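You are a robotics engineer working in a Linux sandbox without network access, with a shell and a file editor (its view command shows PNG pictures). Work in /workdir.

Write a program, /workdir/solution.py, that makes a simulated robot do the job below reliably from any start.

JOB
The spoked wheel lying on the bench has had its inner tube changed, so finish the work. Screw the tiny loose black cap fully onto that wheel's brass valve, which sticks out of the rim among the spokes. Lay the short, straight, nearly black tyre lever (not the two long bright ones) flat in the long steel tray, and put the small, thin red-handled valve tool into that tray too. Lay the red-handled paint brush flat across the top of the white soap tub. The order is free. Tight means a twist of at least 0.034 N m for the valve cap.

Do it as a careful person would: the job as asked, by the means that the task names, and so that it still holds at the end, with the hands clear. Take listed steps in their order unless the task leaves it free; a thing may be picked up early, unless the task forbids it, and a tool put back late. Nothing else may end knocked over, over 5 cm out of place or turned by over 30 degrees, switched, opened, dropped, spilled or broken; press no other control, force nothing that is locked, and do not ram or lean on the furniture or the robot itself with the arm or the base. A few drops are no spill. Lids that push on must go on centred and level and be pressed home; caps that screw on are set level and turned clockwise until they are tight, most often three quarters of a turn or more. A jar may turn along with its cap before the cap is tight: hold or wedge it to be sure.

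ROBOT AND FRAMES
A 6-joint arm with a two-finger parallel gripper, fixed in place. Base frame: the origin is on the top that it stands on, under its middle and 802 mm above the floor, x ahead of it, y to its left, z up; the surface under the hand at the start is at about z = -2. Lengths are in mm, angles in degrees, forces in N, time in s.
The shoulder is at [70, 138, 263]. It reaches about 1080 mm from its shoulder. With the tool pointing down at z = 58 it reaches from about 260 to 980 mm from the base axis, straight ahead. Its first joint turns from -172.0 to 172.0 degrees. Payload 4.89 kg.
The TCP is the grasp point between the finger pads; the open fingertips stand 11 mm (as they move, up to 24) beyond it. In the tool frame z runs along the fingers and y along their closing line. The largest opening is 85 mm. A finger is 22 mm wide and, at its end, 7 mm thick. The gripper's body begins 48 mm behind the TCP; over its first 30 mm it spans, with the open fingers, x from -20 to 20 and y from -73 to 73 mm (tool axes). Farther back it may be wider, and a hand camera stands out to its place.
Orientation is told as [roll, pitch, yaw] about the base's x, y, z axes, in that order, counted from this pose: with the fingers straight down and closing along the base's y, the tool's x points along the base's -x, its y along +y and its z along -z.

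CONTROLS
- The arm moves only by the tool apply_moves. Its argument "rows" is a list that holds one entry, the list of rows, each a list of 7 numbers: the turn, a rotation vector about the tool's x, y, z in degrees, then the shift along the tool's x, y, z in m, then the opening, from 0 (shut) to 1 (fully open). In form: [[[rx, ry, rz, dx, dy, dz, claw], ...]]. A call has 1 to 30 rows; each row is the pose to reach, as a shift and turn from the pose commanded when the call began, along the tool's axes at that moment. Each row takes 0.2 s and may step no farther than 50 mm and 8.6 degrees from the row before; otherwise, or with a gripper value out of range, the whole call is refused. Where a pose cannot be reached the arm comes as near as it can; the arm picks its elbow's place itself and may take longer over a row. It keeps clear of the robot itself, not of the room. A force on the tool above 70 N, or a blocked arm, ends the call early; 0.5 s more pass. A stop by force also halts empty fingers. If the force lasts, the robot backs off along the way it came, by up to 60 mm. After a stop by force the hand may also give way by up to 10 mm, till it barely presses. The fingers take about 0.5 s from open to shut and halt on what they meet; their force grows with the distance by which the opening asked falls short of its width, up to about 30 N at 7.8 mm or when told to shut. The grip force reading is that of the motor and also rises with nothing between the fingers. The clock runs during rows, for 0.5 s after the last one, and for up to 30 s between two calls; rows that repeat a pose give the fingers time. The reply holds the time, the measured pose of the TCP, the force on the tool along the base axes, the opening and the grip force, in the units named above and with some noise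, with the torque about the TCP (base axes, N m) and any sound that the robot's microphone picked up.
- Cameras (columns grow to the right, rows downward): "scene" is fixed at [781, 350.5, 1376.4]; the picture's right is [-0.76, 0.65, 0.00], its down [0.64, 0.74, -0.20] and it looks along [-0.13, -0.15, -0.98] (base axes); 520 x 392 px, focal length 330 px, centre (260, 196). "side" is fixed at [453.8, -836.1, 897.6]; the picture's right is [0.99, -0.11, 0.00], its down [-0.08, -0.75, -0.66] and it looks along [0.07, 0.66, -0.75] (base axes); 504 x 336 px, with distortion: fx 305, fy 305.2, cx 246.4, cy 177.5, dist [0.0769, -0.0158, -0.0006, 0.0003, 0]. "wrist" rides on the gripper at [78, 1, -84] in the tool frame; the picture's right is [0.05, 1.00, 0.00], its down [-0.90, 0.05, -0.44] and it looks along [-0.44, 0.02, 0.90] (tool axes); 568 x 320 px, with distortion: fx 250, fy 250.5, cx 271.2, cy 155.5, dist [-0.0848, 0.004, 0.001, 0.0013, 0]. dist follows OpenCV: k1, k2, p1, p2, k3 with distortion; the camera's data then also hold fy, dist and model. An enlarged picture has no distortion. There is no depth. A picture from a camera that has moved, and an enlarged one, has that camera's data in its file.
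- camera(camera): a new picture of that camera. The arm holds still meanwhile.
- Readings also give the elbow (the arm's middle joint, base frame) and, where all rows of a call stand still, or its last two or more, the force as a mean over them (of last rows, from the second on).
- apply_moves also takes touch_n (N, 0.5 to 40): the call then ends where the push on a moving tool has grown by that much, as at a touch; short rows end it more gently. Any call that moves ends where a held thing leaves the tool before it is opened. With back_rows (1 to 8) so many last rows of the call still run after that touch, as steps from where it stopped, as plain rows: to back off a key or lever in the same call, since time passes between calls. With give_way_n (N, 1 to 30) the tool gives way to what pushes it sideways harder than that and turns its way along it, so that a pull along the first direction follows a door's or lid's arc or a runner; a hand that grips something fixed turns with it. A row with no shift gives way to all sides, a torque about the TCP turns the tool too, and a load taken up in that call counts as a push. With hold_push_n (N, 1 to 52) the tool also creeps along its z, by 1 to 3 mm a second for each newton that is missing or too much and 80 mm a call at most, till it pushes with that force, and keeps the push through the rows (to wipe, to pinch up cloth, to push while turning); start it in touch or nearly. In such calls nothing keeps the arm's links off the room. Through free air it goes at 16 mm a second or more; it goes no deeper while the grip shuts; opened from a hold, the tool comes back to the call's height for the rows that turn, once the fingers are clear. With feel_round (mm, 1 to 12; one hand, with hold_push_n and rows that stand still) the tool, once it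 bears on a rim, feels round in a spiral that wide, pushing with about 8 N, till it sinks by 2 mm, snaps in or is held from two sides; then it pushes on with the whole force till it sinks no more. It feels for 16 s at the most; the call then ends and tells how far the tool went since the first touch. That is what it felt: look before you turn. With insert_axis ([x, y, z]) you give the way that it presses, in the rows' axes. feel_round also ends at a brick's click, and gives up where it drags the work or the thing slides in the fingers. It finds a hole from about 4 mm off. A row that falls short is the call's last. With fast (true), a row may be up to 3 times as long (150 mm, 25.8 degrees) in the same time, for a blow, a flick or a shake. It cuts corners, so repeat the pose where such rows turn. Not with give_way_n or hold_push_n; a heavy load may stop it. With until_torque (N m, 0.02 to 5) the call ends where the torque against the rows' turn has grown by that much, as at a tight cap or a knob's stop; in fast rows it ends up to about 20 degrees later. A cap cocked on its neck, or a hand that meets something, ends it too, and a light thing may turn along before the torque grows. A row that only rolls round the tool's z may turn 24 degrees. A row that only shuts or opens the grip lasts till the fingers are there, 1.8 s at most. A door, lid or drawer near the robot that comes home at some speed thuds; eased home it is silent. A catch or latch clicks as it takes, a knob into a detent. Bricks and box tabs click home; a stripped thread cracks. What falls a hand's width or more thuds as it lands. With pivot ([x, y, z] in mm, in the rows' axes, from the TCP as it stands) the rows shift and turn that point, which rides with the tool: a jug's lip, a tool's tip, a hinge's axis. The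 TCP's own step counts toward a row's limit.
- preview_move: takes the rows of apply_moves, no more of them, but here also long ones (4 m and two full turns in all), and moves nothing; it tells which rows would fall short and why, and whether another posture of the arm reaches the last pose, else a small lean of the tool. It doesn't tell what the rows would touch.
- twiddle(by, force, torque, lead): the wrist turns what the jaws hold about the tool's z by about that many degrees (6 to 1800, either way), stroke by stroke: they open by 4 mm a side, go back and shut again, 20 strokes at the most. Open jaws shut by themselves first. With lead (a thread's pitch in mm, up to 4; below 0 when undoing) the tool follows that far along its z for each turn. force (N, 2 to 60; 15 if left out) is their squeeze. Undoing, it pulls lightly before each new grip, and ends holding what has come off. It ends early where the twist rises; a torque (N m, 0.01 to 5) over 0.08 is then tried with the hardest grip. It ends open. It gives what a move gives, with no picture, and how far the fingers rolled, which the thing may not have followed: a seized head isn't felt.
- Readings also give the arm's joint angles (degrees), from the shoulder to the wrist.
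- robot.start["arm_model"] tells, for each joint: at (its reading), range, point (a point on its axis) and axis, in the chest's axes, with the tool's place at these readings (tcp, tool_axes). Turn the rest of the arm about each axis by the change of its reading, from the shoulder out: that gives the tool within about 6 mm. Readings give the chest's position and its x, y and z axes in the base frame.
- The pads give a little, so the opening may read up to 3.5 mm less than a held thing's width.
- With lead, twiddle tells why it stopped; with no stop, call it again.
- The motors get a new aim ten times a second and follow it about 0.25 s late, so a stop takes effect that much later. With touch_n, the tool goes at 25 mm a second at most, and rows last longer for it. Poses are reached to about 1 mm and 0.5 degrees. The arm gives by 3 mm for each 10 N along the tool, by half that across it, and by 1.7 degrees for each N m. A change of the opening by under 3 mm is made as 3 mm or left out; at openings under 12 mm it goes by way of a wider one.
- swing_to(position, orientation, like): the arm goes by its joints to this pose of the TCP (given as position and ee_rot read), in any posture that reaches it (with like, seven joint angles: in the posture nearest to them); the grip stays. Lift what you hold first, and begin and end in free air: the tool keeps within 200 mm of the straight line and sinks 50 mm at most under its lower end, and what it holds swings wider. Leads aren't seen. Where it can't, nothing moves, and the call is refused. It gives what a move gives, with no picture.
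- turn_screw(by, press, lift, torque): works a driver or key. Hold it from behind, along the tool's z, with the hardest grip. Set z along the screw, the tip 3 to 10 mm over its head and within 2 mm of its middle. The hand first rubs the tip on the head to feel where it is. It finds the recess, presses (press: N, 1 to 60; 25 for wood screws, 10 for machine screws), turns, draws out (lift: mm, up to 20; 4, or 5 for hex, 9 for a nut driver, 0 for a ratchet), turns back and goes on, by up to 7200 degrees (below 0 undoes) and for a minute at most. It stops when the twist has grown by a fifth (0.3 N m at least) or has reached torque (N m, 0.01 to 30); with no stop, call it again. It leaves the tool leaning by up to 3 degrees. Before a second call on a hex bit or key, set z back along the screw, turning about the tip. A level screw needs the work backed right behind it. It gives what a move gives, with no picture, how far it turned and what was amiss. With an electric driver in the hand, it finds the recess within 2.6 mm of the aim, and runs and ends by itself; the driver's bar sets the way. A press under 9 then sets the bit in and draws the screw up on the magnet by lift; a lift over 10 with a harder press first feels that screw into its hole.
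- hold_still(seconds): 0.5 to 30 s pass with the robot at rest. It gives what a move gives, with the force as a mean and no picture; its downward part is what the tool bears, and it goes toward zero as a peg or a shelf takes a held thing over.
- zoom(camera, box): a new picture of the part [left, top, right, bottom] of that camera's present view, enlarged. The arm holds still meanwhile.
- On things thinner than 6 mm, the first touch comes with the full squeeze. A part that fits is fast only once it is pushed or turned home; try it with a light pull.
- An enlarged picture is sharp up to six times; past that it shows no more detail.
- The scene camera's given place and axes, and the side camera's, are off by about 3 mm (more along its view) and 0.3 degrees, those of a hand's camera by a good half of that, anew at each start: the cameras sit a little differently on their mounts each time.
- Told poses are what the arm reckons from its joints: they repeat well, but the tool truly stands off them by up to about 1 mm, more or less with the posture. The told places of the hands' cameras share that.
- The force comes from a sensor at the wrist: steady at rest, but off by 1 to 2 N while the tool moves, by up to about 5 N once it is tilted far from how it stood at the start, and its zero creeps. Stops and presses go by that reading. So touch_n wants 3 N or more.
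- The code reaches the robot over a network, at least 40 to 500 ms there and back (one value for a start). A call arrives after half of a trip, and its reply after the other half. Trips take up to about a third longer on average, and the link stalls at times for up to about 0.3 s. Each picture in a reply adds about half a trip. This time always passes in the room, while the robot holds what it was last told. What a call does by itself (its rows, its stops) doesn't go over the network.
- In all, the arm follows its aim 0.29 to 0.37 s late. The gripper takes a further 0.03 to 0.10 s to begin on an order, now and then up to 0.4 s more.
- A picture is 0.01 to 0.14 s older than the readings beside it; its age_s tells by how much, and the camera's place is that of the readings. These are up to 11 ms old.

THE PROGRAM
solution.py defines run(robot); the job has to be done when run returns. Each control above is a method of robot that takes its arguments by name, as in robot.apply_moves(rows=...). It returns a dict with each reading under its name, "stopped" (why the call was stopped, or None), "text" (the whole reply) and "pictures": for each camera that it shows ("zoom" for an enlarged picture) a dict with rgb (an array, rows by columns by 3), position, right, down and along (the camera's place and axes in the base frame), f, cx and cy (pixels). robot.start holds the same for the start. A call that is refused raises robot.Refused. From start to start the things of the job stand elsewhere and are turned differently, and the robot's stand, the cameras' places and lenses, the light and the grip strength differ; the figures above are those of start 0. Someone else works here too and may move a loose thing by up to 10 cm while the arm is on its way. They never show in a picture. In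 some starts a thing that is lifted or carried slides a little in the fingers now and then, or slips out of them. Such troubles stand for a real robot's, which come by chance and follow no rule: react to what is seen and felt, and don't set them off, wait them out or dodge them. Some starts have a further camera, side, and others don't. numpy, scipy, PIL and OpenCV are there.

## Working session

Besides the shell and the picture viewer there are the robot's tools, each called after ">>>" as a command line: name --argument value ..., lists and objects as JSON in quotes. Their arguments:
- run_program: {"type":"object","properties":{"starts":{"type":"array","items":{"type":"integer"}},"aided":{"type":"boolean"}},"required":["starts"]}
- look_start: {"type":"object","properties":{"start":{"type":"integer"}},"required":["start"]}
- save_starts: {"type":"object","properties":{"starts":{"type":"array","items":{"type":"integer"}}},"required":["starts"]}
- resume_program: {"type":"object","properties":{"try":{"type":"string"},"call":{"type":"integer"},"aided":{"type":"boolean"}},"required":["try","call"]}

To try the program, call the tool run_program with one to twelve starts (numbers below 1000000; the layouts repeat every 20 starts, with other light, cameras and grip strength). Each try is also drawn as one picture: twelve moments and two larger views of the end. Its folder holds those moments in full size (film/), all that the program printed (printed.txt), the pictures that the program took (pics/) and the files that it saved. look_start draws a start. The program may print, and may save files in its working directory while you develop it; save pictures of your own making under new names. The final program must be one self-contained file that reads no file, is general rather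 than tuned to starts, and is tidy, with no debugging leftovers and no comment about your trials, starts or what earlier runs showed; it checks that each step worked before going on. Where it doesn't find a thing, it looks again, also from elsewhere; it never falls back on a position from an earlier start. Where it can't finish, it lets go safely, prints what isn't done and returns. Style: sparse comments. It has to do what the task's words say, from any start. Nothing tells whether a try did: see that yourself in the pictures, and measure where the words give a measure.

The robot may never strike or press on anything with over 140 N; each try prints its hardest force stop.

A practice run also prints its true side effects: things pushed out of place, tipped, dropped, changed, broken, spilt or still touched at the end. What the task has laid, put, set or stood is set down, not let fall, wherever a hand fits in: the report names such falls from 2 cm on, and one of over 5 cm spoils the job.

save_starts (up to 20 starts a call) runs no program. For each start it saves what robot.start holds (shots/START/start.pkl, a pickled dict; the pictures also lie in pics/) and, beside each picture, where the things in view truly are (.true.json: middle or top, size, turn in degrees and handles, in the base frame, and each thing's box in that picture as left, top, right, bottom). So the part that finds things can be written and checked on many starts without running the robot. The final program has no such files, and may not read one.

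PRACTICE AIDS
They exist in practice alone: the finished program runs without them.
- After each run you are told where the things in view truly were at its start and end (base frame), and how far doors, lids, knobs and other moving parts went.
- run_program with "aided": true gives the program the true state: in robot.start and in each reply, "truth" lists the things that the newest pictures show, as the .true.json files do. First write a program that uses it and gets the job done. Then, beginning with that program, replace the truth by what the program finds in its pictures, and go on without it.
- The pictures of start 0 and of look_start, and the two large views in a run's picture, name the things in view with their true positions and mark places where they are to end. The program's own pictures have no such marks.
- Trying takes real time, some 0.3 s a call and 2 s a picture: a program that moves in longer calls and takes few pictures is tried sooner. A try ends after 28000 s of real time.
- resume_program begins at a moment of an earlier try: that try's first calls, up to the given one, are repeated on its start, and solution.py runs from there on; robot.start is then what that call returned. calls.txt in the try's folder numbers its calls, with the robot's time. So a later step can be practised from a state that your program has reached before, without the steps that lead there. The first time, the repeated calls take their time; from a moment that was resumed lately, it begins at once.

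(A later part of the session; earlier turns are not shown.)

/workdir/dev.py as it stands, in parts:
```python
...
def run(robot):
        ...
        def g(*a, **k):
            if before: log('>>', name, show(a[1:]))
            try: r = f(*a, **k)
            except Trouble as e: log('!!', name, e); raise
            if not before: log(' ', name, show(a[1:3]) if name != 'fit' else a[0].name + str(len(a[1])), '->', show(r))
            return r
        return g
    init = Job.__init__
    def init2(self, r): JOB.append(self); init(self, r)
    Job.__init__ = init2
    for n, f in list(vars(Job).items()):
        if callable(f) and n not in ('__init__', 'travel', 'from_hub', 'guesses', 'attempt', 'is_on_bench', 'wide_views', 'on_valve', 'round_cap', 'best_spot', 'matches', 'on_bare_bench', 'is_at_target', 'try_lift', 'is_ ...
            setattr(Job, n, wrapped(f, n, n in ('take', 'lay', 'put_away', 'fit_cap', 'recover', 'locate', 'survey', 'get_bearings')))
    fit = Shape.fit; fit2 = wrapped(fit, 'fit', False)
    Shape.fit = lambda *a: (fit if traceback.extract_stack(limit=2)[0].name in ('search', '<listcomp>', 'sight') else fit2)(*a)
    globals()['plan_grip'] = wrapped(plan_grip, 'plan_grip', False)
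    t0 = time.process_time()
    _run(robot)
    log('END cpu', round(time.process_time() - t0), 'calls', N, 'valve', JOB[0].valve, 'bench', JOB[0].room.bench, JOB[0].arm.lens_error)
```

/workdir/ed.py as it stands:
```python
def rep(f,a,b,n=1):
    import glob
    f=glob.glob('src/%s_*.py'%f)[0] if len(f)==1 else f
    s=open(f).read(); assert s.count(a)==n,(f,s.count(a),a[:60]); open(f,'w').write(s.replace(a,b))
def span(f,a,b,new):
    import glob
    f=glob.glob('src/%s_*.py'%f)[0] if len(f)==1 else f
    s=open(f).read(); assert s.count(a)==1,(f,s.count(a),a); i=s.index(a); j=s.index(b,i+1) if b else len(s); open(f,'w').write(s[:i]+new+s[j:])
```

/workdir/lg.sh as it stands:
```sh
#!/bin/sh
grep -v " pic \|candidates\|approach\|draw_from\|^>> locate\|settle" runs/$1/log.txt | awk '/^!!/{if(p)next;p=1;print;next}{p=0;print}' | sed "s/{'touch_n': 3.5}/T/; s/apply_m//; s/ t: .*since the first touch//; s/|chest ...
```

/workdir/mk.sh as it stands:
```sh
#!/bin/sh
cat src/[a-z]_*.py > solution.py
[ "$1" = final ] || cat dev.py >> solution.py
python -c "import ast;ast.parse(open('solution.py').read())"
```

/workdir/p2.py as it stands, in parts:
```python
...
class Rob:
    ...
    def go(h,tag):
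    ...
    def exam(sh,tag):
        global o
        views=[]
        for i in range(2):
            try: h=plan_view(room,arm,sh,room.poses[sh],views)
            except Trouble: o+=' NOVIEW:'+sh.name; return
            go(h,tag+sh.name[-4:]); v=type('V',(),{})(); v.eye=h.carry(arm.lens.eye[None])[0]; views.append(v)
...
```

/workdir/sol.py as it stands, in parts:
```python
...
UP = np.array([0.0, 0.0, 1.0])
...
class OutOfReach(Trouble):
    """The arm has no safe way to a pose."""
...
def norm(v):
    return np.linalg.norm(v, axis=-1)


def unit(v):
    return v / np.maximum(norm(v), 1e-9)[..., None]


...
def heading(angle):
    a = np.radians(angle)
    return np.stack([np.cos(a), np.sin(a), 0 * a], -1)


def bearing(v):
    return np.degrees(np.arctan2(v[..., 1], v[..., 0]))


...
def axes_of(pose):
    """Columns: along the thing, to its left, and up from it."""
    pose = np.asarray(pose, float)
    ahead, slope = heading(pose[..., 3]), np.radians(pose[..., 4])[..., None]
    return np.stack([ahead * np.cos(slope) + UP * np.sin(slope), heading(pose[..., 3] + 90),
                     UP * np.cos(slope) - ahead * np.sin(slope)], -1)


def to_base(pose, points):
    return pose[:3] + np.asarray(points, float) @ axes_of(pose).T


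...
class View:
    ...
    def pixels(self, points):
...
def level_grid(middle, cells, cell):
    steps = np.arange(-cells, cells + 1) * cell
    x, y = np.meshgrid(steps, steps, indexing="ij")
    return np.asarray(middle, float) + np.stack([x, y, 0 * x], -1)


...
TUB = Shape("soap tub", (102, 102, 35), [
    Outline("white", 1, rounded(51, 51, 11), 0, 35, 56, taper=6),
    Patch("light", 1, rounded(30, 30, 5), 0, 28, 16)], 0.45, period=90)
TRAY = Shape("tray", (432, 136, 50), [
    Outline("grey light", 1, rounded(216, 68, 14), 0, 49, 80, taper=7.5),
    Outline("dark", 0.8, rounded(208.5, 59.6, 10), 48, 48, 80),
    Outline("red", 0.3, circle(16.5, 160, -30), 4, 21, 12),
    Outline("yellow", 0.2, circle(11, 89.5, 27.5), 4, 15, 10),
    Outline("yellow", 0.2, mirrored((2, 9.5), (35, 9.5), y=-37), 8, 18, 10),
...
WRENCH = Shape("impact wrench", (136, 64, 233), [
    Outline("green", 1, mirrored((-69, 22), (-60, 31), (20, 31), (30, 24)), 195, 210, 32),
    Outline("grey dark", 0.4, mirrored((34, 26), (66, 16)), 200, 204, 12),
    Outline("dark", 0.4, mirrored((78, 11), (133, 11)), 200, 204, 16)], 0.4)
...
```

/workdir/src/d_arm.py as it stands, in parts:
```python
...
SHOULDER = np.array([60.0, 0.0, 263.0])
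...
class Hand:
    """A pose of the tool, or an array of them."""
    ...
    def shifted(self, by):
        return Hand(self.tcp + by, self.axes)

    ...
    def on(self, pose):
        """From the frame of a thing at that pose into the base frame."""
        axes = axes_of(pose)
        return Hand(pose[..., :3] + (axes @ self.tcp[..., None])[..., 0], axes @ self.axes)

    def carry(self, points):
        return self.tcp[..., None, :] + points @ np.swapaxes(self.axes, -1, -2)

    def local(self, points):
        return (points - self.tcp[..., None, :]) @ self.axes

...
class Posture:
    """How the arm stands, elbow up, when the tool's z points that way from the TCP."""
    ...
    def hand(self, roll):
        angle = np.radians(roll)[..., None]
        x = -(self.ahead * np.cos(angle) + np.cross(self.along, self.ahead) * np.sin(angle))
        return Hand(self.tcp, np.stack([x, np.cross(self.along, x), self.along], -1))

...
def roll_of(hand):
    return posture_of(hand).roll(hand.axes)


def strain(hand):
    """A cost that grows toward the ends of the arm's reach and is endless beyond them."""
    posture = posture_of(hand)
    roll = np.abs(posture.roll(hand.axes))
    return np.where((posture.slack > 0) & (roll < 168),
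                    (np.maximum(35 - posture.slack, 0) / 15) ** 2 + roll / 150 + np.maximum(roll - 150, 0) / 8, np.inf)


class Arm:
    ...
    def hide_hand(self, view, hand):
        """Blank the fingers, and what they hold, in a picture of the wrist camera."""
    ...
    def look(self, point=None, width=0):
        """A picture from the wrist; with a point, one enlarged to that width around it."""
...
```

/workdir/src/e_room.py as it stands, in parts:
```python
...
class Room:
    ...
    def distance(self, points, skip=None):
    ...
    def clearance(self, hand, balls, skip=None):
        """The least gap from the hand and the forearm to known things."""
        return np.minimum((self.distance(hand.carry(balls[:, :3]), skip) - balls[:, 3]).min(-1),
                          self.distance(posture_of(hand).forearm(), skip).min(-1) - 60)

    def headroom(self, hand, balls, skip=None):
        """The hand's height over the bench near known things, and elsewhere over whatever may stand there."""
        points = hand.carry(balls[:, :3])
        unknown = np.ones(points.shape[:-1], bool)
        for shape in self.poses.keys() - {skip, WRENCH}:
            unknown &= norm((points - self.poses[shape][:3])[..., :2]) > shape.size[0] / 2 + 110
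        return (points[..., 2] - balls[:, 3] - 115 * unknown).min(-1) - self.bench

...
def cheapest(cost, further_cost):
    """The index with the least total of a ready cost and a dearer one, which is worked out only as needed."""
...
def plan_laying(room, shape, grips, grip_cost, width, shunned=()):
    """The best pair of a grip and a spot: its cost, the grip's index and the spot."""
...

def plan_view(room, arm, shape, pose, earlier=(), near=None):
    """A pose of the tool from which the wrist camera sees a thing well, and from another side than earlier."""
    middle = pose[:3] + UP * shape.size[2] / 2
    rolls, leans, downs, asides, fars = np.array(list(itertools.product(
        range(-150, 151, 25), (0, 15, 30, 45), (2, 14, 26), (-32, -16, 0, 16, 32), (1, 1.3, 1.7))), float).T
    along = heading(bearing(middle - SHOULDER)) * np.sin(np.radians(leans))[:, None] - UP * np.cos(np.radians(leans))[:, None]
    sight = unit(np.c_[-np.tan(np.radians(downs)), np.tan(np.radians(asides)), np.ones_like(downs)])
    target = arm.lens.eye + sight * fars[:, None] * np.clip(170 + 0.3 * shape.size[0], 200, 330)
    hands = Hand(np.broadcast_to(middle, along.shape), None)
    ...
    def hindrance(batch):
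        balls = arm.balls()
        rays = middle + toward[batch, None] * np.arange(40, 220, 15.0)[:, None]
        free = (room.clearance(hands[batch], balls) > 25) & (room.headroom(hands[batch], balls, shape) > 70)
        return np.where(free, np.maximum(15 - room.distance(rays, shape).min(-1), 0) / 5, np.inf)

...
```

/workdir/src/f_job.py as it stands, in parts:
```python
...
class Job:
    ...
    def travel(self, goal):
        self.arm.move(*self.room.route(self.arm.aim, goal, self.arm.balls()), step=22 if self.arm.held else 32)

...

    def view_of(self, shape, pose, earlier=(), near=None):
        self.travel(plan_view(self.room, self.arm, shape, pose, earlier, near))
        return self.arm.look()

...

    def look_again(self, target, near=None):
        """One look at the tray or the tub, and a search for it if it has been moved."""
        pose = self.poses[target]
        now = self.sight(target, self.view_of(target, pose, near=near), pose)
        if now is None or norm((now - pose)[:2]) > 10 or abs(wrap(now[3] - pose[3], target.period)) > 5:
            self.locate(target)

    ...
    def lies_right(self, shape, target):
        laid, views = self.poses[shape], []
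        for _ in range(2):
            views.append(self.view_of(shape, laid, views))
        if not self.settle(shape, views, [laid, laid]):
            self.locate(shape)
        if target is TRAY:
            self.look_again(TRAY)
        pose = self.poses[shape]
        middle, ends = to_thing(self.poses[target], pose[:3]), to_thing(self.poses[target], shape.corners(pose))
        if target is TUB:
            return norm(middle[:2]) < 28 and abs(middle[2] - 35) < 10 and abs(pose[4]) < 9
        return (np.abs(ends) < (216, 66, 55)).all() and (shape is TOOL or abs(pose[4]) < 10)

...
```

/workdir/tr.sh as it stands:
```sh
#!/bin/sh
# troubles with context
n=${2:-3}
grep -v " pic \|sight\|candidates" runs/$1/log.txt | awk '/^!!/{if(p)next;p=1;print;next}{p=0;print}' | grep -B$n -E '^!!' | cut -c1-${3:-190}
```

>>> run_program --starts '[16,18,19,11]' --aided true

```text
start 16: the program ran to its end; ended at 352 s after 177 calls; force stops 0; side effects: none; picture: runs/016_start16/film.png
truly, at the start (base frame, mm): worn tyre lever middle [608.0, -53.0, 110.0], turned 41.0 degrees; steel tray top [1067.0, 57.0, 0.0], turned 41.0 degrees; rear wheel middle [456.0, -184.0, 70.0], turned 41.0 degrees; red valve tool middle [858.0, -119.0, 2.0], turned 171.0 degrees; long steel tray middle [1067.0, 57.0, 21.0], turned 41.0 degrees; soap brush middle [835.0, 316.0, 5.0], turned -130.0 degrees; tyre soap tub middle [325.0, 201.0, 14.0], turned -11.0 degrees; cordless impact wrench middle [483.0, 427.0, 140.0], turned 23.0 degrees; impact wrench trigger middle [505.0, 436.0, 152.0], slid to -0.0 (shut 0.0, open 7.0); impact socket middle [576.0, 466.0, 199.0], turned to -0.0 degrees (shut 0.0, open 360.0); battery pack middle [474.0, 423.0, 23.0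], turned 23.0 degrees; battery pack middle [635.0, 526.0, 69.0], turned 41.0 degrees; battery charger middle [652.0, 507.0, 19.0], turned 41.0 degrees; battery charger plug middle [611.0, 661.0, 106.0], turned 41.0 degrees; third length of the rear tyre bead middle [427.0, 47.0, 93.0], turned to -0.0 degrees (shut 0.0, open 85.0); second length of the rear tyre bead middle [518.0, 40.0, 93.0], turned to -0.0 degrees (shut 0.0, open 85.0)
truly, at the end (base frame, mm): worn tyre lever middle [1004.0, 37.0, 11.0], turned 41.0 degrees; steel tray top [1067.0, 58.0, 0.0], turned 41.0 degrees; rear wheel middle [456.0, -184.0, 70.0], turned 41.0 degrees; red valve tool middle [994.0, -8.0, 12.0], turned -149.0 degrees; long steel tray middle [1067.0, 58.0, 21.0], turned 41.0 degrees; soap brush middle [328.0, 200.0, 38.0], turned 169.0 degrees; tyre soap tub middle [324.0, 200.0, 14.0], turned -11.0 degrees; fourth length of the rear tyre bead middle [341.0, 18.0, 93.0], turned to -0.0 degrees (shut 0.0, open 85.0); third length of the rear tyre bead middle [427.0, 47.0, 93.0], turned to -0.0 degrees (shut 0.0, open 85.0); fifth length of the rear tyre bead middle [272.0, -41.0, 93.0], turned to -0.0 degrees (shut 0.0, open 85.0); second length of the rear tyre bead middle [518.0, 40.0, 93.0], turned to -0.0 degrees (shut 0.0, open 85.0); cordless impact wrench middle [483.0, 427.0, 140.0], turned 23.0 degrees; impact wrench trigger middle [505.0, 436.0, 152.0], slid to -0.0 (shut 0.0, open 7.0); battery pack middle [474.0, 423.0, 23.0], turned 23.0 degrees; sixth length of the rear tyre bead middle [232.0, -122.0, 93.0], turned to -0.0 degrees (shut 0.0, open 85.0); first length of the rear tyre bead middle [599.0, -1.0, 93.0], turned to -0.0 degrees (shut 0.0, open 85.0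)
truly, parts that move: impact wrench trigger slides from 0 (shut) to 7 (open) mm: -0 at the start, -0 to -0 on the way, -0 at the end; impact socket turns from 0 (shut) to 360 (open) degrees: -0 at the start, -0 to -0 on the way, -0 at the end; third length of the rear tyre bead turns from 0 (shut) to 85 (open) degrees: -0 at the start, -0 to -0 on the way, -0 at the end; second length of the rear tyre bead turns from 0 (shut) to 85 (open) degrees: -0 at the start, -0 to -0 on the way, -0 at the end; ninth length of the rear tyre bead turns from 0 (shut) to 85 (open) degrees: -0 at the start, -0 to -0 on the way, -0 at the end; tenth length of the rear tyre bead turns from 0 (shut) to 85 (open) degrees: -0 at the start, -0 to -0 on the way, -0 at the end; eighth length of the rear tyre bead turns from 0 (shut) to 85 (open) degrees: -0 at the start, -0 to -0 on the way, -0 at the end; eleventh length of the rear tyre bead turns from 0 (shut) to 85 (open) degrees: -0 at the start, -0 to -0 on the way, -0 at the end
tyre lever None True
dropped valve tool [957.8 -29.4 142.3]
valve tool 1 True
dropped brush [368.1 218.  158.6]
brush 0.85 True

start 18: the program ran to its end; ended at 509 s after 236 calls; force stops 0; side effects: valve tool was dropped, not set down; soap brush was dropped, not set down; red valve tool was let fall 10 cm into its place; soap brush was let fall 8 cm into its place; picture: runs/016_start18/film.png
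truly, at the start (base frame, mm): worn tyre lever middle [598.0, 14.0, 108.0], turned 49.0 degrees; steel tray top [1064.0, 325.0, -1.0], turned 51.0 degrees; rear wheel middle [467.0, -138.0, 68.0], turned 49.0 degrees; red valve tool middle [890.0, -90.0, 1.0], turned -41.0 degrees; long steel tray middle [1064.0, 325.0, 20.0], turned 51.0 degrees; soap brush middle [714.0, 302.0, 3.0], turned 48.0 degrees; tyre soap tub middle [314.0, 228.0, 12.0], turned -119.0 degrees; first length of the rear tyre bead middle [582.0, 65.0, 92.0], turned to -0.0 degrees (shut 0.0, open 85.0); second length of the rear tyre bead middle [496.0, 93.0, 92.0], turned to -0.0 degrees (shut 0.0, open 85.0); sixteenth length of the rear tyre bead middle [651.0, 5.0, 92.0], turned to -0.0 degrees (shut 0.0, open 85.0); third length of the rear tyre bead middle [406.0, 86.0, 92.0], turned to -0.0 degrees (shut 0.0, open 85.0); fifteenth length of the rear tyre bead middle [692.0, -76.0, 92.0], turned to -0.0 degrees (shut 0.0, open 85.0); sprocket nut middle [506.0, -135.0, 121.0], turned 49.0 degrees; rear sprocket middle [467.0, -138.0, 114.0], turned 49.0 degrees; fourth length of the rear tyre bead middle [324.0, 46.0, 92.0], turned to -0.0 degrees (shut 0.0, open 85.0); wooden bearer middle [546.0, -47.0, 10.0], turned 49.0 degrees
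truly, at the end (base frame, mm): worn tyre lever middle [1008.0, 296.0, 10.0], turned 51.0 degrees; steel tray top [1064.0, 325.0, -1.0], turned 51.0 degrees; rear wheel middle [467.0, -138.0, 68.0], turned 49.0 degrees; red valve tool middle [1031.0, 270.0, 11.0], turned 58.0 degrees; long steel tray middle [1064.0, 325.0, 20.0], turned 51.0 degrees; soap brush middle [306.0, 232.0, 37.0], turned -29.0 degrees; tyre soap tub middle [314.0, 228.0, 12.0], turned -119.0 degrees; third length of the rear tyre bead middle [406.0, 86.0, 92.0], turned to -0.0 degrees (shut 0.0, open 85.0); cordless impact wrench middle [415.0, 408.0, 139.0], turned 95.0 degrees; second length of the rear tyre bead middle [496.0, 93.0, 92.0], turned to -0.0 degrees (shut 0.0, open 85.0); fourth length of the rear tyre bead middle [324.0, 46.0, 92.0], turned to -0.0 degrees (shut 0.0, open 85.0); battery pack middle [416.0, 398.0, 22.0], turned 95.0 degrees; first length of the rear tyre bead middle [582.0, 65.0, 92.0], turned to -0.0 degrees (shut 0.0, open 85.0); fifth length of the rear tyre bead middle [265.0, -23.0, 92.0], turned to -0.0 degrees (shut 0.0, open 85.0); impact socket middle [407.0, 508.0, 197.0], turned to -0.0 degrees (shut 0.0, open 360.0); wooden bearer middle [546.0, -47.0, 10.0], turned 49.0 degrees
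truly, parts that move: first length of the rear tyre bead turns from 0 (shut) to 85 (open) degrees: -0 at the start, -0 to -0 on the way, -0 at the end; second length of the rear tyre bead turns from 0 (shut) to 85 (open) degrees: -0 at the start, -0 to -0 on the way, -0 at the end; sixteenth length of the rear tyre bead turns from 0 (shut) to 85 (open) degrees: -0 at the start, -0 to -0 on the way, -0 at the end; third length of the rear tyre bead turns from 0 (shut) to 85 (open) degrees: -0 at the start, -0 to -0 on the way, -0 at the end; fifteenth length of the rear tyre bead turns from 0 (shut) to 85 (open) degrees: -0 at the start, -0 to -0 on the way, -0 at the end; fourth length of the rear tyre bead turns from 0 (shut) to 85 (open) degrees: -0 at the start, -0 to -0 on the way, -0 at the end; eighth length of the rear tyre bead turns from 0 (shut) to 85 (open) degrees: -0 at the start, -0 to -0 on the way, -0 at the end; ninth length of the rear tyre bead turns from 0 (shut) to 85 (open) degrees: -0 at the start, -0 to -0 on the way, -0 at the end
tyre lever None True
Trouble: the arm was held up.
dropped valve tool [1009.2  283.3  141.1]
Trouble: the fingers missed the valve tool.
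valve tool 1 True
dropped brush [376.8 214.2 156.3]
brush 0.85 True

start 19: the program ran to its end; ended at 421 s after 181 calls; force stops 0; side effects: valve tool was dropped, not set down; red valve tool was let fall 10 cm into its place; picture: runs/016_start19/film.png
truly, at the start (base frame, mm): worn tyre lever middle [627.0, -11.0, 109.0], turned 41.0 degrees; steel tray top [1038.0, 169.0, -2.0], turned 36.0 degrees; rear wheel middle [478.0, -144.0, 69.0], turned 41.0 degrees; red valve tool middle [869.0, -120.0, 0.0], turned 11.0 degrees; long steel tray middle [1038.0, 169.0, 19.0], turned 36.0 degrees; soap brush middle [800.0, 310.0, 3.0], turned -114.0 degrees; tyre soap tub middle [288.0, 358.0, 12.0], turned -123.0 degrees; impact wrench direction switch middle [454.0, 487.0, 162.0], slid to 0.0 (shut 0.0, open 8.0); impact socket middle [559.0, 505.0, 197.0], turned to -0.0 degrees (shut 0.0, open 360.0); cordless impact wrench middle [460.0, 492.0, 138.0], turned 8.0 degrees; impact wrench trigger middle [483.0, 495.0, 150.0], slid to -0.0 (shut 0.0, open 7.0); battery pack middle [450.0, 490.0, 21.0], turned 8.0 degrees; battery pack middle [649.0, 568.0, 67.0], turned 41.0 degrees; battery charger plug middle [623.0, 703.0, 104.0], turned 41.0 degrees; third length of the rear tyre bead middle [446.0, 87.0, 92.0], turned to -0.0 degrees (shut 0.0, open 85.0); battery charger middle [665.0, 549.0, 17.0], turned 41.0 degrees
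truly, at the end (base frame, mm): worn tyre lever middle [974.0, 152.0, 9.0], turned 36.0 degrees; steel tray top [1038.0, 169.0, -2.0], turned 36.0 degrees; rear wheel middle [478.0, -144.0, 69.0], turned 41.0 degrees; red valve tool middle [987.0, 129.0, 10.0], turned 37.0 degrees; long steel tray middle [1038.0, 169.0, 19.0], turned 36.0 degrees; soap brush middle [286.0, 354.0, 37.0], turned 57.0 degrees; tyre soap tub middle [288.0, 358.0, 12.0], turned -123.0 degrees; cordless impact wrench middle [460.0, 492.0, 138.0], turned 8.0 degrees; impact wrench trigger middle [483.0, 495.0, 150.0], slid to -0.0 (shut 0.0, open 7.0); battery pack middle [450.0, 491.0, 21.0], turned 8.0 degrees; impact socket middle [559.0, 506.0, 197.0], turned to -0.0 degrees (shut 0.0, open 360.0); third length of the rear tyre bead middle [446.0, 87.0, 92.0], turned to -0.0 degrees (shut 0.0, open 85.0); fourth length of the rear tyre bead middle [361.0, 57.0, 92.0], turned to -0.0 degrees (shut 0.0, open 85.0); battery pack middle [649.0, 568.0, 67.0], turned 41.0 degrees; second length of the rear tyre bead middle [537.0, 81.0, 92.0], turned to -0.0 degrees (shut 0.0, open 85.0); battery charger middle [665.0, 549.0, 17.0], turned 41.0 degrees
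truly, parts that move: impact wrench direction switch slides from 0 (shut) to 8 (open) mm: 0 at the start, 0 to 0 on the way, 0 at the end; impact socket turns from 0 (shut) to 360 (open) degrees: -0 at the start, -0 to -0 on the way, -0 at the end; impact wrench trigger slides from 0 (shut) to 7 (open) mm: -0 at the start, -0 to -0 on the way, -0 at the end; third length of the rear tyre bead turns from 0 (shut) to 85 (open) degrees: -0 at the start, -0 to -0 on the way, -0 at the end; ninth length of the rear tyre bead turns from 0 (shut) to 85 (open) degrees: -0 at the start, -0 to -0 on the way, -0 at the end; tenth length of the rear tyre bead turns from 0 (shut) to 85 (open) degrees: -0 at the start, -0 to -0 on the way, -0 at the end; eighth length of the rear tyre bead turns from 0 (shut) to 85 (open) degrees: -0 at the start, -0 to -0 on the way, -0 at the end; eleventh length of the rear tyre bead turns from 0 (shut) to 85 (open) degrees: -0 at the start, -0 to -0 on the way, -0 at the end
tyre lever None True
dropped valve tool [957.   93.8 141.2]
valve tool 1 True
dropped brush [348.9 391.8 156.5]
brush 0.85 True

start 11: the program ran to its end; ended at 387 s after 181 calls; force stops 0; side effects: valve tool was dropped, not set down; red valve tool was let fall 9 cm into its place; picture: runs/016_start11/film.png
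truly, at the start (base frame, mm): worn tyre lever middle [628.0, 65.0, 112.0], turned 48.0 degrees; steel tray top [1024.0, 290.0, 2.0], turned 52.0 degrees; rear wheel middle [494.0, -84.0, 72.0], turned 48.0 degrees; red valve tool middle [877.0, -84.0, 4.0], turned -122.0 degrees; long steel tray middle [1024.0, 290.0, 23.0], turned 52.0 degrees; soap brush middle [932.0, 499.0, 6.0], turned -149.0 degrees; tyre soap tub middle [319.0, 285.0, 15.0], turned -57.0 degrees; ninth length of the rear tyre bead middle [375.0, -283.0, 96.0], turned to -0.0 degrees (shut 0.0, open 85.0); tenth length of the rear tyre bead middle [460.0, -314.0, 96.0], turned to -0.0 degrees (shut 0.0, open 85.0); sprocket nut middle [496.0, -123.0, 125.0], turned 48.0 degrees; eighth length of the rear tyre bead middle [307.0, -223.0, 96.0], turned to -0.0 degrees (shut 0.0, open 85.0); sprocket nut middle [455.0, -86.0, 125.0], turned 48.0 degrees; rear sprocket middle [494.0, -84.0, 118.0], turned 48.0 degrees; eleventh length of the rear tyre bead middle [551.0, -309.0, 96.0], turned to -0.0 degrees (shut 0.0, open 85.0); sprocket nut middle [533.0, -82.0, 125.0], turned 48.0 degrees; seventh length of the rear tyre bead middle [268.0, -141.0, 96.0], turned to -0.0 degrees (shut 0.0, open 85.0)
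truly, at the end (base frame, mm): worn tyre lever middle [971.0, 261.0, 12.0], turned 53.0 degrees; steel tray top [1024.0, 290.0, 2.0], turned 52.0 degrees; rear wheel middle [494.0, -84.0, 72.0], turned 48.0 degrees; red valve tool middle [986.0, 240.0, 14.0], turned 60.0 degrees; long steel tray middle [1024.0, 290.0, 23.0], turned 52.0 degrees; soap brush middle [312.0, 281.0, 39.0], turned 33.0 degrees; tyre soap tub middle [317.0, 283.0, 15.0], turned -58.0 degrees; third length of the rear tyre bead middle [437.0, 142.0, 96.0], turned to -0.0 degrees (shut 0.0, open 85.0); cordless impact wrench middle [483.0, 501.0, 142.0], turned 0.0 degrees; fourth length of the rear tyre bead middle [355.0, 103.0, 96.0], turned to -0.0 degrees (shut 0.0, open 85.0); impact wrench trigger middle [507.0, 501.0, 153.0], slid to -0.0 (shut 0.0, open 7.0); second length of the rear tyre bead middle [528.0, 146.0, 96.0], turned to -0.0 degrees (shut 0.0, open 85.0); battery pack middle [473.0, 501.0, 25.0], turned 0.0 degrees; impact socket middle [583.0, 501.0, 200.0], turned to -0.0 degrees (shut 0.0, open 360.0); fifth length of the rear tyre bead middle [294.0, 35.0, 96.0], turned to -0.0 degrees (shut 0.0, open 85.0); first length of the rear tyre bead middle [613.0, 116.0, 96.0], turned to -0.0 degrees (shut 0.0, open 85.0)
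truly, parts that move: ninth length of the rear tyre bead turns from 0 (shut) to 85 (open) degrees: -0 at the start, -0 to -0 on the way, -0 at the end; tenth length of the rear tyre bead turns from 0 (shut) to 85 (open) degrees: -0 at the start, -0 to -0 on the way, -0 at the end; eighth length of the rear tyre bead turns from 0 (shut) to 85 (open) degrees: -0 at the start, -0 to -0 on the way, -0 at the end; eleventh length of the rear tyre bead turns from 0 (shut) to 85 (open) degrees: -0 at the start, -0 to -0 on the way, -0 at the end; seventh length of the rear tyre bead turns from 0 (shut) to 85 (open) degrees: -0 at the start, -0 to -0 on the way, -0 at the end; thirteenth length of the rear tyre bead turns from 0 (shut) to 85 (open) degrees: -0 at the start, -0 to -0 on the way, -0 at the end; twelfth length of the rear tyre bead turns from 0 (shut) to 85 (open) degrees: -0 at the start, -0 to -0 on the way, -0 at the end; fourteenth length of the rear tyre bead turns from 0 (shut) to 85 (open) degrees: -0 at the start, -0 to -0 on the way, -0 at the end
tyre lever None True
dropped valve tool [992.6 235.3 145.7]
valve tool 1 True
dropped brush [365.9 338.4 161.7]
brush 0.85 True
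```

```bash
cd /workdir && ./tr.sh 016_start18 7 | head -9; for s in 16 18 19 11; do ./lg.sh 016_start$s | grep -B1 -A5 "^>> lay" | grep "^ #" | grep -v " T " | cut -d' ' -f3-9 | tr '\n' ';' | cut -c1-700; echo; done; cat p2.py
```

```text
    #140 apply_m 4  [1011.5, 233.9, 79.2] [15.9, 36.2, -102.6] F [1.1, 0.9, -1.3] o 24.8  
  still_there (valve tool) -> True
  approach (valve tool) -> (H[-31.9   4.3  30.5] z[ 61 -18 -77], 13, False)
    #142 apply_m 12 {'touch_n': 3.5} [1029.0, 256.1, 44.5] [15.9, 36.2, -102.6] F [0.5, 0.3, -1.3] o 24.8  
    #143 apply_m 11 {'touch_n': 3.5} [1034.9, 262.5, 36.8] [16.7, 36.0, -102.2] F [0.8, 0.3, 1.7] o 25.2  
    #144 apply_m 3  [1035.3, 262.6, 39.6] [16.5, 36.4, -102.2] F [0.7, 1.0, 6.5] o 7.9  
    #145 apply_m 3  [1035.2, 262.7, 39.4] [16.5, 36.4, -102.2] F [1.3, 0.3, -1.5] o 20.0  
!! grasp the fingers missed the valve tool
6 [576.0, -79.9, 206.8] [0.1, -11.7, 40.5];19 [898.2, -48.9, 243.3] [0.2, 0.1, -37.2];13 [983.5, 18.5, 108.8] [-0.2, -14.8, 41.2];6 [943.3, -0.4, 115.5] [-0.1, -14.7, 8.1];9 [981.6, -14.7, 201.2] [9.3, -11.7, -35.7];11 [1000.8, -3.3, 110.8] [-0.2, -15.1, 30.7];6 [446.0, 166.0, 113.6] [0.1, 10.4, -28.0];15 [360.7, 253.4, 261.3] [29.5, 4.9, -61.2];12 [301.3, 205.4, 130.1] [0.1, 0.5, -11.4];

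6 [564.2, -26.9, 202.5] [0.1, -18.2, 49.7];22 [900.5, 202.7, 242.3] [-0.1, 0.2, 104.9];11 [989.2, 273.8, 109.3] [-0.1, -22.4, 50.5];6 [1017.2, 217.0, 92.2] [16.4, 38.8, -102.8];13 [963.6, 249.9, 192.7] [13.2, -7.3, -44.1];11 [1007.7, 244.7, 111.8] [18.2, 43.7, -106.3];6 [408.8, 202.4, 121.8] [0.3, 14.8, -18.9];26 [321.1, 292.4, 272.6] [-29.2, 7.1, 143.6];25 [278.7, 247.2, 131.3] [0.1, -0.2, -29.1];

6 [607.7, -27.9, 205.7] [0.1, -2.9, 41.7];23 [980.4, 166.7, 219.9] [-9.4, 12.1, 150.5];17 [954.6, 137.0, 108.7] [-0.2, -7.6, 36.7];6 [924.0, 103.6, 98.8] [0.0, -34.0, 2.4];18 [920.9, 126.9, 190.9] [-13.7, 5.9, 123.4];13 [980.9, 124.5, 108.1] [-0.1, -29.9, 36.9];6 [418.9, 377.6, 98.6] [0.3, -0.1, 144.1];24 [326.1, 181.4, 212.4] [0.0, -0.1, 9.9];13 [266.2, 323.9, 133.1] [0.1, 0.3, 56.2];

6 [599.3, 30.3, 211.9] [0.1, -13.0, 46.9];23 [964.6, 275.0, 221.3] [-9.6, 11.8, 157.7];15 [952.1, 237.9, 113.0] [-0.1, -15.1, 52.5];6 [965.6, 231.7, 114.0] [-13.2, -10.4, 64.4];14 [960.4, 202.3, 203.1] [9.3, -11.8, -22.4];14 [968.8, 218.7, 118.3] [-13.3, -7.6, 63.8];6 [413.7, 393.7, 99.3] [0.0, 0.2, 131.4];27 [473.6, 276.2, 255.3] [14.3, 4.1, -58.5];16 [335.9, 296.0, 134.8] [0.0, 0.2, 32.1];

from p1 import *
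class Rob:
    def __init__(s,k): s.start=pickle.load(open(f'shots/{k}/start.pkl','rb'))
def things(k):
    th={}
    for f in glob.glob(f'shots/{k}/pics/*.true.json'):
        for t in json.load(open(f))['things']:
            if 'size' in t and 'centre' in t and 'foot_top_z' in t and any(w in t['name'] for w in ('charger','battery','inflator','oil','board','sponge')): th[t['name']+str(t['centre'])]=t
    return list(th.values())
for k in range(int(sys.argv[1]),20,2):
    room=layout(k); arm=Arm(Rob(k)); o='%2d'%k; TH=things(k); worst=[999,'']; t0=time.time(); n=0
    def go(h,tag):
        global o,n
        n+=1
        try: p=room.route(arm.aim,h,arm.balls())
        except Trouble as e: o+=' NOWAY:'+tag; arm.aim=arm.hand=h; return
        p=[arm.aim]+p; q=[a.between(b,s) for a,b in zip(p,p[1:]) for s in (.5,1)]; H=Hand(np.array([x.tcp for x in q]),np.array([x.axes for x in q])); b=arm.balls()
        c=room.clearance(H,b); 
        if c.min()<min(15,c[0]-3,c[-1]-3): o+=' tight:%s%.0f'%(tag,c.min())
        P=H.carry(b[:,:3])
        for t in TH:
            d=(box_distance(to_thing(pose_at(t['centre'],t['yaw']),P),-np.array(t['size'])/2,np.array(t['size'])/2)-b[:,3]).min()
            if d<worst[0]: worst[:]=d,t['name']+' '+tag
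        if arm.held and tag[0] in 'LV': o+=' %s z%.0f'%(tag,H.tcp[:,2].max())
        arm.aim=arm.hand=h
    def exam(sh,tag):
        global o
        views=[]
        for i in range(2):
            try: h=plan_view(room,arm,sh,room.poses[sh],views)
            except Trouble: o+=' NOVIEW:'+sh.name; return
            go(h,tag+sh.name[-4:]); v=type('V',(),{})(); v.eye=h.carry(arm.lens.eye[None])[0]; views.append(v)
    for sh,tg in ((LEVER,TRAY),(CAP,None),(TOOL,TRAY),(BRUSH,TUB)):
        if sh not in room.poses or (tg and tg not in room.poses): continue
        arm.opening=arm.asked=85; exam(sh,'v'); g,w=plan_grip(room,sh,[],True) or plan_grip(room,sh,[],False); h=g.on(room.poses[sh]); go(h.back(110),'g'+sh.name[-4:])
        arm.aim=arm.hand=h.back(80); arm.opening=arm.asked=w; del room.poses[sh]
        if not tg: continue
        arm.held,arm.grip=sh,g; exam(tg,'V'); spot=plan_laying(room,sh,g[None],np.zeros(1),w)[2]; go(g.on(spot).shifted(UP*80),'L'+sh.name[-4:]); arm.held=None; room.poses[sh]=spot
        if sh is TOOL: o+=' %s'%to_thing(room.poses[TRAY],spot[:3]).round()
        arm.opening=arm.asked=85; exam(sh,'c')
    print(o,'| near %.0f %s'%tuple(worst),'%.2fs/route'%((time.time()-t0)/n))
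```

```bash
cd /workdir && cat > e1.py <<'EOF'
from ed import *
span('e','def plan_view(',None,'''def best_view(room, arm, shape, pose, hands, cost, may_miss=0.0):
    """Of the poses of the tool, a cheap one from which the wrist camera sees a thing well."""
    middle, balls = pose[:3] + UP * shape.size[2] / 2, arm.balls()
    toward = unit(hands.carry(arm.lens.eye[None])[:, 0] - middle)
    arm.hide_hand(arm.lens, Hand(np.zeros(3), np.eye(3)))
    marks = to_base(pose, np.array([(u, v, 0.7) for u in np.linspace(-0.5, 0.5, 5) for v in (-0.5, 0, 0.5)])
                    * np.add(shape.size, (40, 40, 0)))
    at = np.moveaxis(arm.lens.pixels(hands.local(marks))[..., ::-1], -1, 0)
    unseen = ndimage.map_coordinates(arm.lens.hidden, at, order=0, cval=1).mean(-1)

    def hindrance(batch):
        rays = middle + toward[batch, None] * np.arange(40, 220, 15.0)[:, None]
        free = (room.clearance(hands[batch], balls) > 25) & (room.headroom(hands[batch], balls, shape) > 70)
        return np.where(free, np.maximum(15 - room.distance(rays, shape).min(-1), 0) / 5, np.inf)

    best = cheapest(cost + 10 * np.maximum(unseen - may_miss, 0) + 6 * (1 - toward[:, 2]) + strain(hands) / 2, hindrance)
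    if best is None:
        raise OutOfReach(f"the {shape.name} is out of the wrist camera's range")
    return hands[best]


def plan_view(room, arm, shape, pose, earlier=()):
    """Where to look at a thing from, on another side than earlier."""
    middle = pose[:3] + UP * shape.size[2] / 2
    rolls, leans, downs, asides, fars = np.array(list(itertools.product(
        range(-150, 151, 25), (0, 15, 30, 45), (2, 14, 26), (-32, -16, 0, 16, 32), (1, 1.3, 1.7))), float).T
    along = heading(bearing(middle - SHOULDER)) * np.sin(np.radians(leans))[:, None] - UP * np.cos(np.radians(leans))[:, None]
    sight = unit(np.c_[-np.tan(np.radians(downs)), np.tan(np.radians(asides)), np.ones_like(downs)])
    target = arm.lens.eye + sight * fars[:, None] * np.clip(170 + 0.3 * shape.size[0], 200, 330)
    hands = Hand(np.broadcast_to(middle, along.shape), None)
    for _ in range(3):
        axes = Posture(hands.tcp, along).hand(rolls).axes
        hands = Hand(middle - (axes @ target[..., None])[..., 0], axes)
    toward = unit(hands.carry(arm.lens.eye[None])[:, 0] - middle)
    cost = 3 * fars + leans / 40 + np.abs(rolls - roll_of(arm.aim)) / 120
    for view in earlier:
        apart = (toward - unit(view.eye - middle)) @ axes_of(pose) * (0.6 if shape.period else 1, 1, 1)
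        cost += 8 * np.maximum(0.5 - norm(apart), 0)
    return best_view(room, arm, shape, pose, hands, cost)


def plan_glance(room, arm, shape, goal):
    """Where to look at a thing from, on the way to a goal."""
    offsets = np.concatenate([level_grid(UP * z, 7, 25).reshape(-1, 3) for z in (0, 30, 60, 100, 150)])
    hands = Hand(goal.tcp + offsets, np.broadcast_to(goal.axes, (len(offsets), 3, 3)))
    cost = (norm(offsets) + norm(hands.tcp - arm.aim.tcp)) / 80
    return best_view(room, arm, shape, room.poses[shape], hands, cost, may_miss=0.25)
''')
rep('e','''        for shape in self.poses.keys() - {skip, WRENCH}:''','''        for shape in self.poses.keys() - {skip, WRENCH}:''')
rep('e','''(room.headroom(hands[batch], balls, shape) > 70)''','''(room.headroom(hands[batch], balls, None if arm.held else shape) > 70)''')
rep('f','''    def view_of(self, shape, pose, earlier=(), near=None):
        self.travel(plan_view(self.room, self.arm, shape, pose, earlier, near))
''','''    def view_of(self, shape, pose, earlier):
        self.travel(plan_view(self.room, self.arm, shape, pose, earlier))
''')
span('f','    def look_again(','        if now is None','''    def look_again(self, target, goal):
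        """A look at the tray or the tub on the way to a goal, and a search for it if it has been moved."""
        pose = self.poses[target]
        self.travel(plan_glance(self.room, self.arm, target, goal))
        now = self.sight(target, self.arm.look(), pose)
''')
rep('f','self.look_again(TRAY)','self.look_again(TRAY, self.arm.aim)')
rep('p2.py',"exam(tg,'V'); spot=plan_laying(room,sh,g[None],np.zeros(1),w)[2];","spot=plan_laying(room,sh,g[None],np.zeros(1),w)[2]\n        if spot is None: arm.held=None; continue\n        G=g.on(spot).shifted(UP*80); h=plan_glance(room,arm,tg,G); o+=' %s'%((h.tcp-G.tcp).round().astype(int)); go(h,'V');")
EOF
python e1.py; (python p2.py 0 > o0.txt 2>&1 &) ; python p2.py 1 > o1.txt 2>&1; sleep 5; cat o0.txt o1.txt | tr -s ' '
```

```text
 0 [-175 0 100] V z215 Lever z203 [-75 0 150] V z265 Ltool z252 [-66. -2. 10.] [ -50 -100 30] V z247 Lrush z164 | near 999 0.05s/route
 2 [-175 0 150] V z263 Lever z250 [-50 -25 30] V z146 Ltool z142 [-98. 1. 10.] [150 -75 30] V z254 Lrush z172 | near 999 0.07s/route
 4 [-100 125 150] V z265 Lever z252 [ 25 75 150] V z253 Ltool z240 [100. -8. 4.] [ 150 -175 100] V z242 Lrush z289 | near 999 0.07s/route
 6 [-175 0 150] V z258 Lever z245 [-50 -75 100] V z247 Ltool z196 [-82. -2. 10.] [150 -75 100] V z240 Lrush z240 | near 999 0.07s/route
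 8 [-150 -25 100] V z206 Lever z194 [ 25 -25 30] V z141 Ltool z130 [38. -3. 14.] [100 25 0] V z236 Lrush z148 | near 45 battery pack Lrush 0.08s/route
10 [-125 -50 150] V z265 Lever z252 [-25 -50 150] V z265 Ltool z252 [-66. -2. 10.] [175 -25 100] V z248 Lrush z248 | near 999 0.06s/route
12 [-100 0 150] V z261 Lever z248 [ 25 -50 0] V z131 Ltool z132 [-66. -2. 10.] [150 -50 60] V z246 Lrush z183 | near 89 battery pack crush 0.08s/route
14 [-150 -75 100] V z216 Lever z204 [ 0 -75 150] V z266 Ltool z253 [-82. -2. 10.] [100 25 30] V z249 Lrush z156 | near 999 0.07s/route
16 [-150 0 150] V z263 Lever z250 [ -50 -100 60] V z173 Ltool z162 [-98. -2. 10.] [ 75 100 100] V z280 Lrush z246 | near 132 battery pack Lrush 0.07s/route
18 [-175 50 150] V z262 Lever z249 [ 0 -175 100] V z257 Ltool z210 [-66. -2. 10.] [150 -75 30] V z244 Lrush z238 | near 999 0.06s/route
 1 [-125 -125 150] V z259 Lever z246 [-75 0 100] V z209 Ltool z197 [-98. -2. 10.] [125 -50 30] V z242 Lrush z168 | near 999 0.06s/route
 3 [-175 50 150] V z257 Lever z244 [ 25 -125 150] V z259 Ltool z245 [-90. 1. 10.] [ 50 -100 30] V z283 Lrush z160 | near 999 0.07s/route
 5 [-125 100 100] V z209 Lever z197 [ 0 -50 60] V z169 Ltool z158 [-66. -2. 10.] [ 75 -75 30] V z243 Lrush z161 | near 999 0.07s/route
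 7 [-150 -125 150] V z261 Lever z248 [-175 -100 150] V z261 Ltool z248 [-98. -2. 10.] [100 -50 0] V z245 Lrush z133 | near 70 battery pack crush 0.07s/route
 9 [-100 -150 150] V z262 Lever z259 [ 50 -175 150] V z264 Ltool z249 [-66. -2. 10.] [150 100 100] V z245 Lrush z245 | near 999 0.05s/route
11 [-125 0 150] V z265 Lever z252 [ -25 -100 100] V z249 Ltool z203 [-98. -2. 10.] [50 75 30] V z304 Lrush z167 | near 999 0.07s/route
13 [-150 100 150] V z268 Lever z255 [-25 -75 150] V z256 Ltool z243 [100. -8. 4.] [ -50 -100 30] V z295 Lrush z161 | near 999 0.07s/route
15 [-175 75 150] V z263 Lever z250 [-50 0 60] V z172 Ltool z161 [38. 0. 14.] [175 -50 150] V z278 Lrush z303 | near 999 0.08s/route
17 [ 0 -25 60] V z194 Lever z157 [ 0 -50 0] V z127 Ltool z128 [-50. 1. 10.] [ 25 -125 0] V z239 Lrush z148 | near 999 0.07s/route
19 [-50 0 150] V z260 Lever z247 [ 0 -50 0] V z201 Ltool z131 [-66. -2. 10.] [ 0 -100 0] V z243 Lrush z131 | near 81 battery pack crush 0.07s/route
```

```bash
cd /workdir && cat > e1.py <<'EOF'
from ed import *
rep('e','''    cost = (norm(offsets) + norm(hands.tcp - arm.aim.tcp)) / 80
    return best_view(room, arm, shape, room.poses[shape], hands, cost, may_miss=0.25)''','''    cost = (norm(offsets) + norm(hands.tcp - arm.aim.tcp) + offsets[:, 2]) / 80
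    return best_view(room, arm, shape, room.poses[shape], hands, cost, may_miss=0.5 if shape is TRAY else 0.25)''')
rep('dev.py',"('search', '<listcomp>', 'sight')","('search', '<listcomp>') or a[0] not in (TRAY, TUB) and len(a[1]) == 1")
EOF
python e1.py; python p2.py 1 | tr -s ' ' | cut -c1-100; ./mk.sh
```

```text
 1 [-25 -25 60] V z195 Lever z158 [-50 -50 0] V z197 Ltool z129 [-98. -2. 10.] [125 -50 30] V z242 L
 3 [-75 -50 60] V z195 Lever z156 [ 0 -50 0] V z241 Ltool z129 [-90. 1. 10.] [ 50 -100 30] V z283 Lr
 5 [-75 0 60] V z200 Lever z158 [0 0 0] V z129 Ltool z129 [-66. -2. 10.] [ 75 -75 30] V z243 Lrush z
 7 [0 0 0] V z194 Lever z131 [-50 0 30] V z141 Ltool z141 [-98. -2. 10.] [100 -50 0] V z245 Lrush z1
 9 [-25 0 30] V z253 Lever z142 [-25 -75 0] V z240 Ltool z132 [-66. -2. 10.] [150 100 100] V z245 Lr
11 [ 0 0 60] V z204 Lever z164 [ 0 -75 30] V z244 Ltool z144 [-98. -2. 10.] [75 50 0] V z284 Lrush z
13 [ 0 75 30] V z200 Lever z137 [-25 -25 60] V z166 Ltool z155 [100. -8. 4.] [ -50 -100 30] V z295 L
15 [-25 75 60] V z197 Lever z162 [-25 50 0] V z164 Ltool z112 [38. 0. 14.] [175 -50 150] V z278 Lrus
17 [ 0 0 30] V z194 Lever z137 [ 0 -50 0] V z127 Ltool z128 [-50. 1. 10.] [ 25 -125 0] V z239 Lrush 
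19 [-75 0 30] V z200 Lever z140 [ 0 -50 0] V z201 Ltool z131 [-66. -2. 10.] [ 0 -100 0] V z243 Lrush
```

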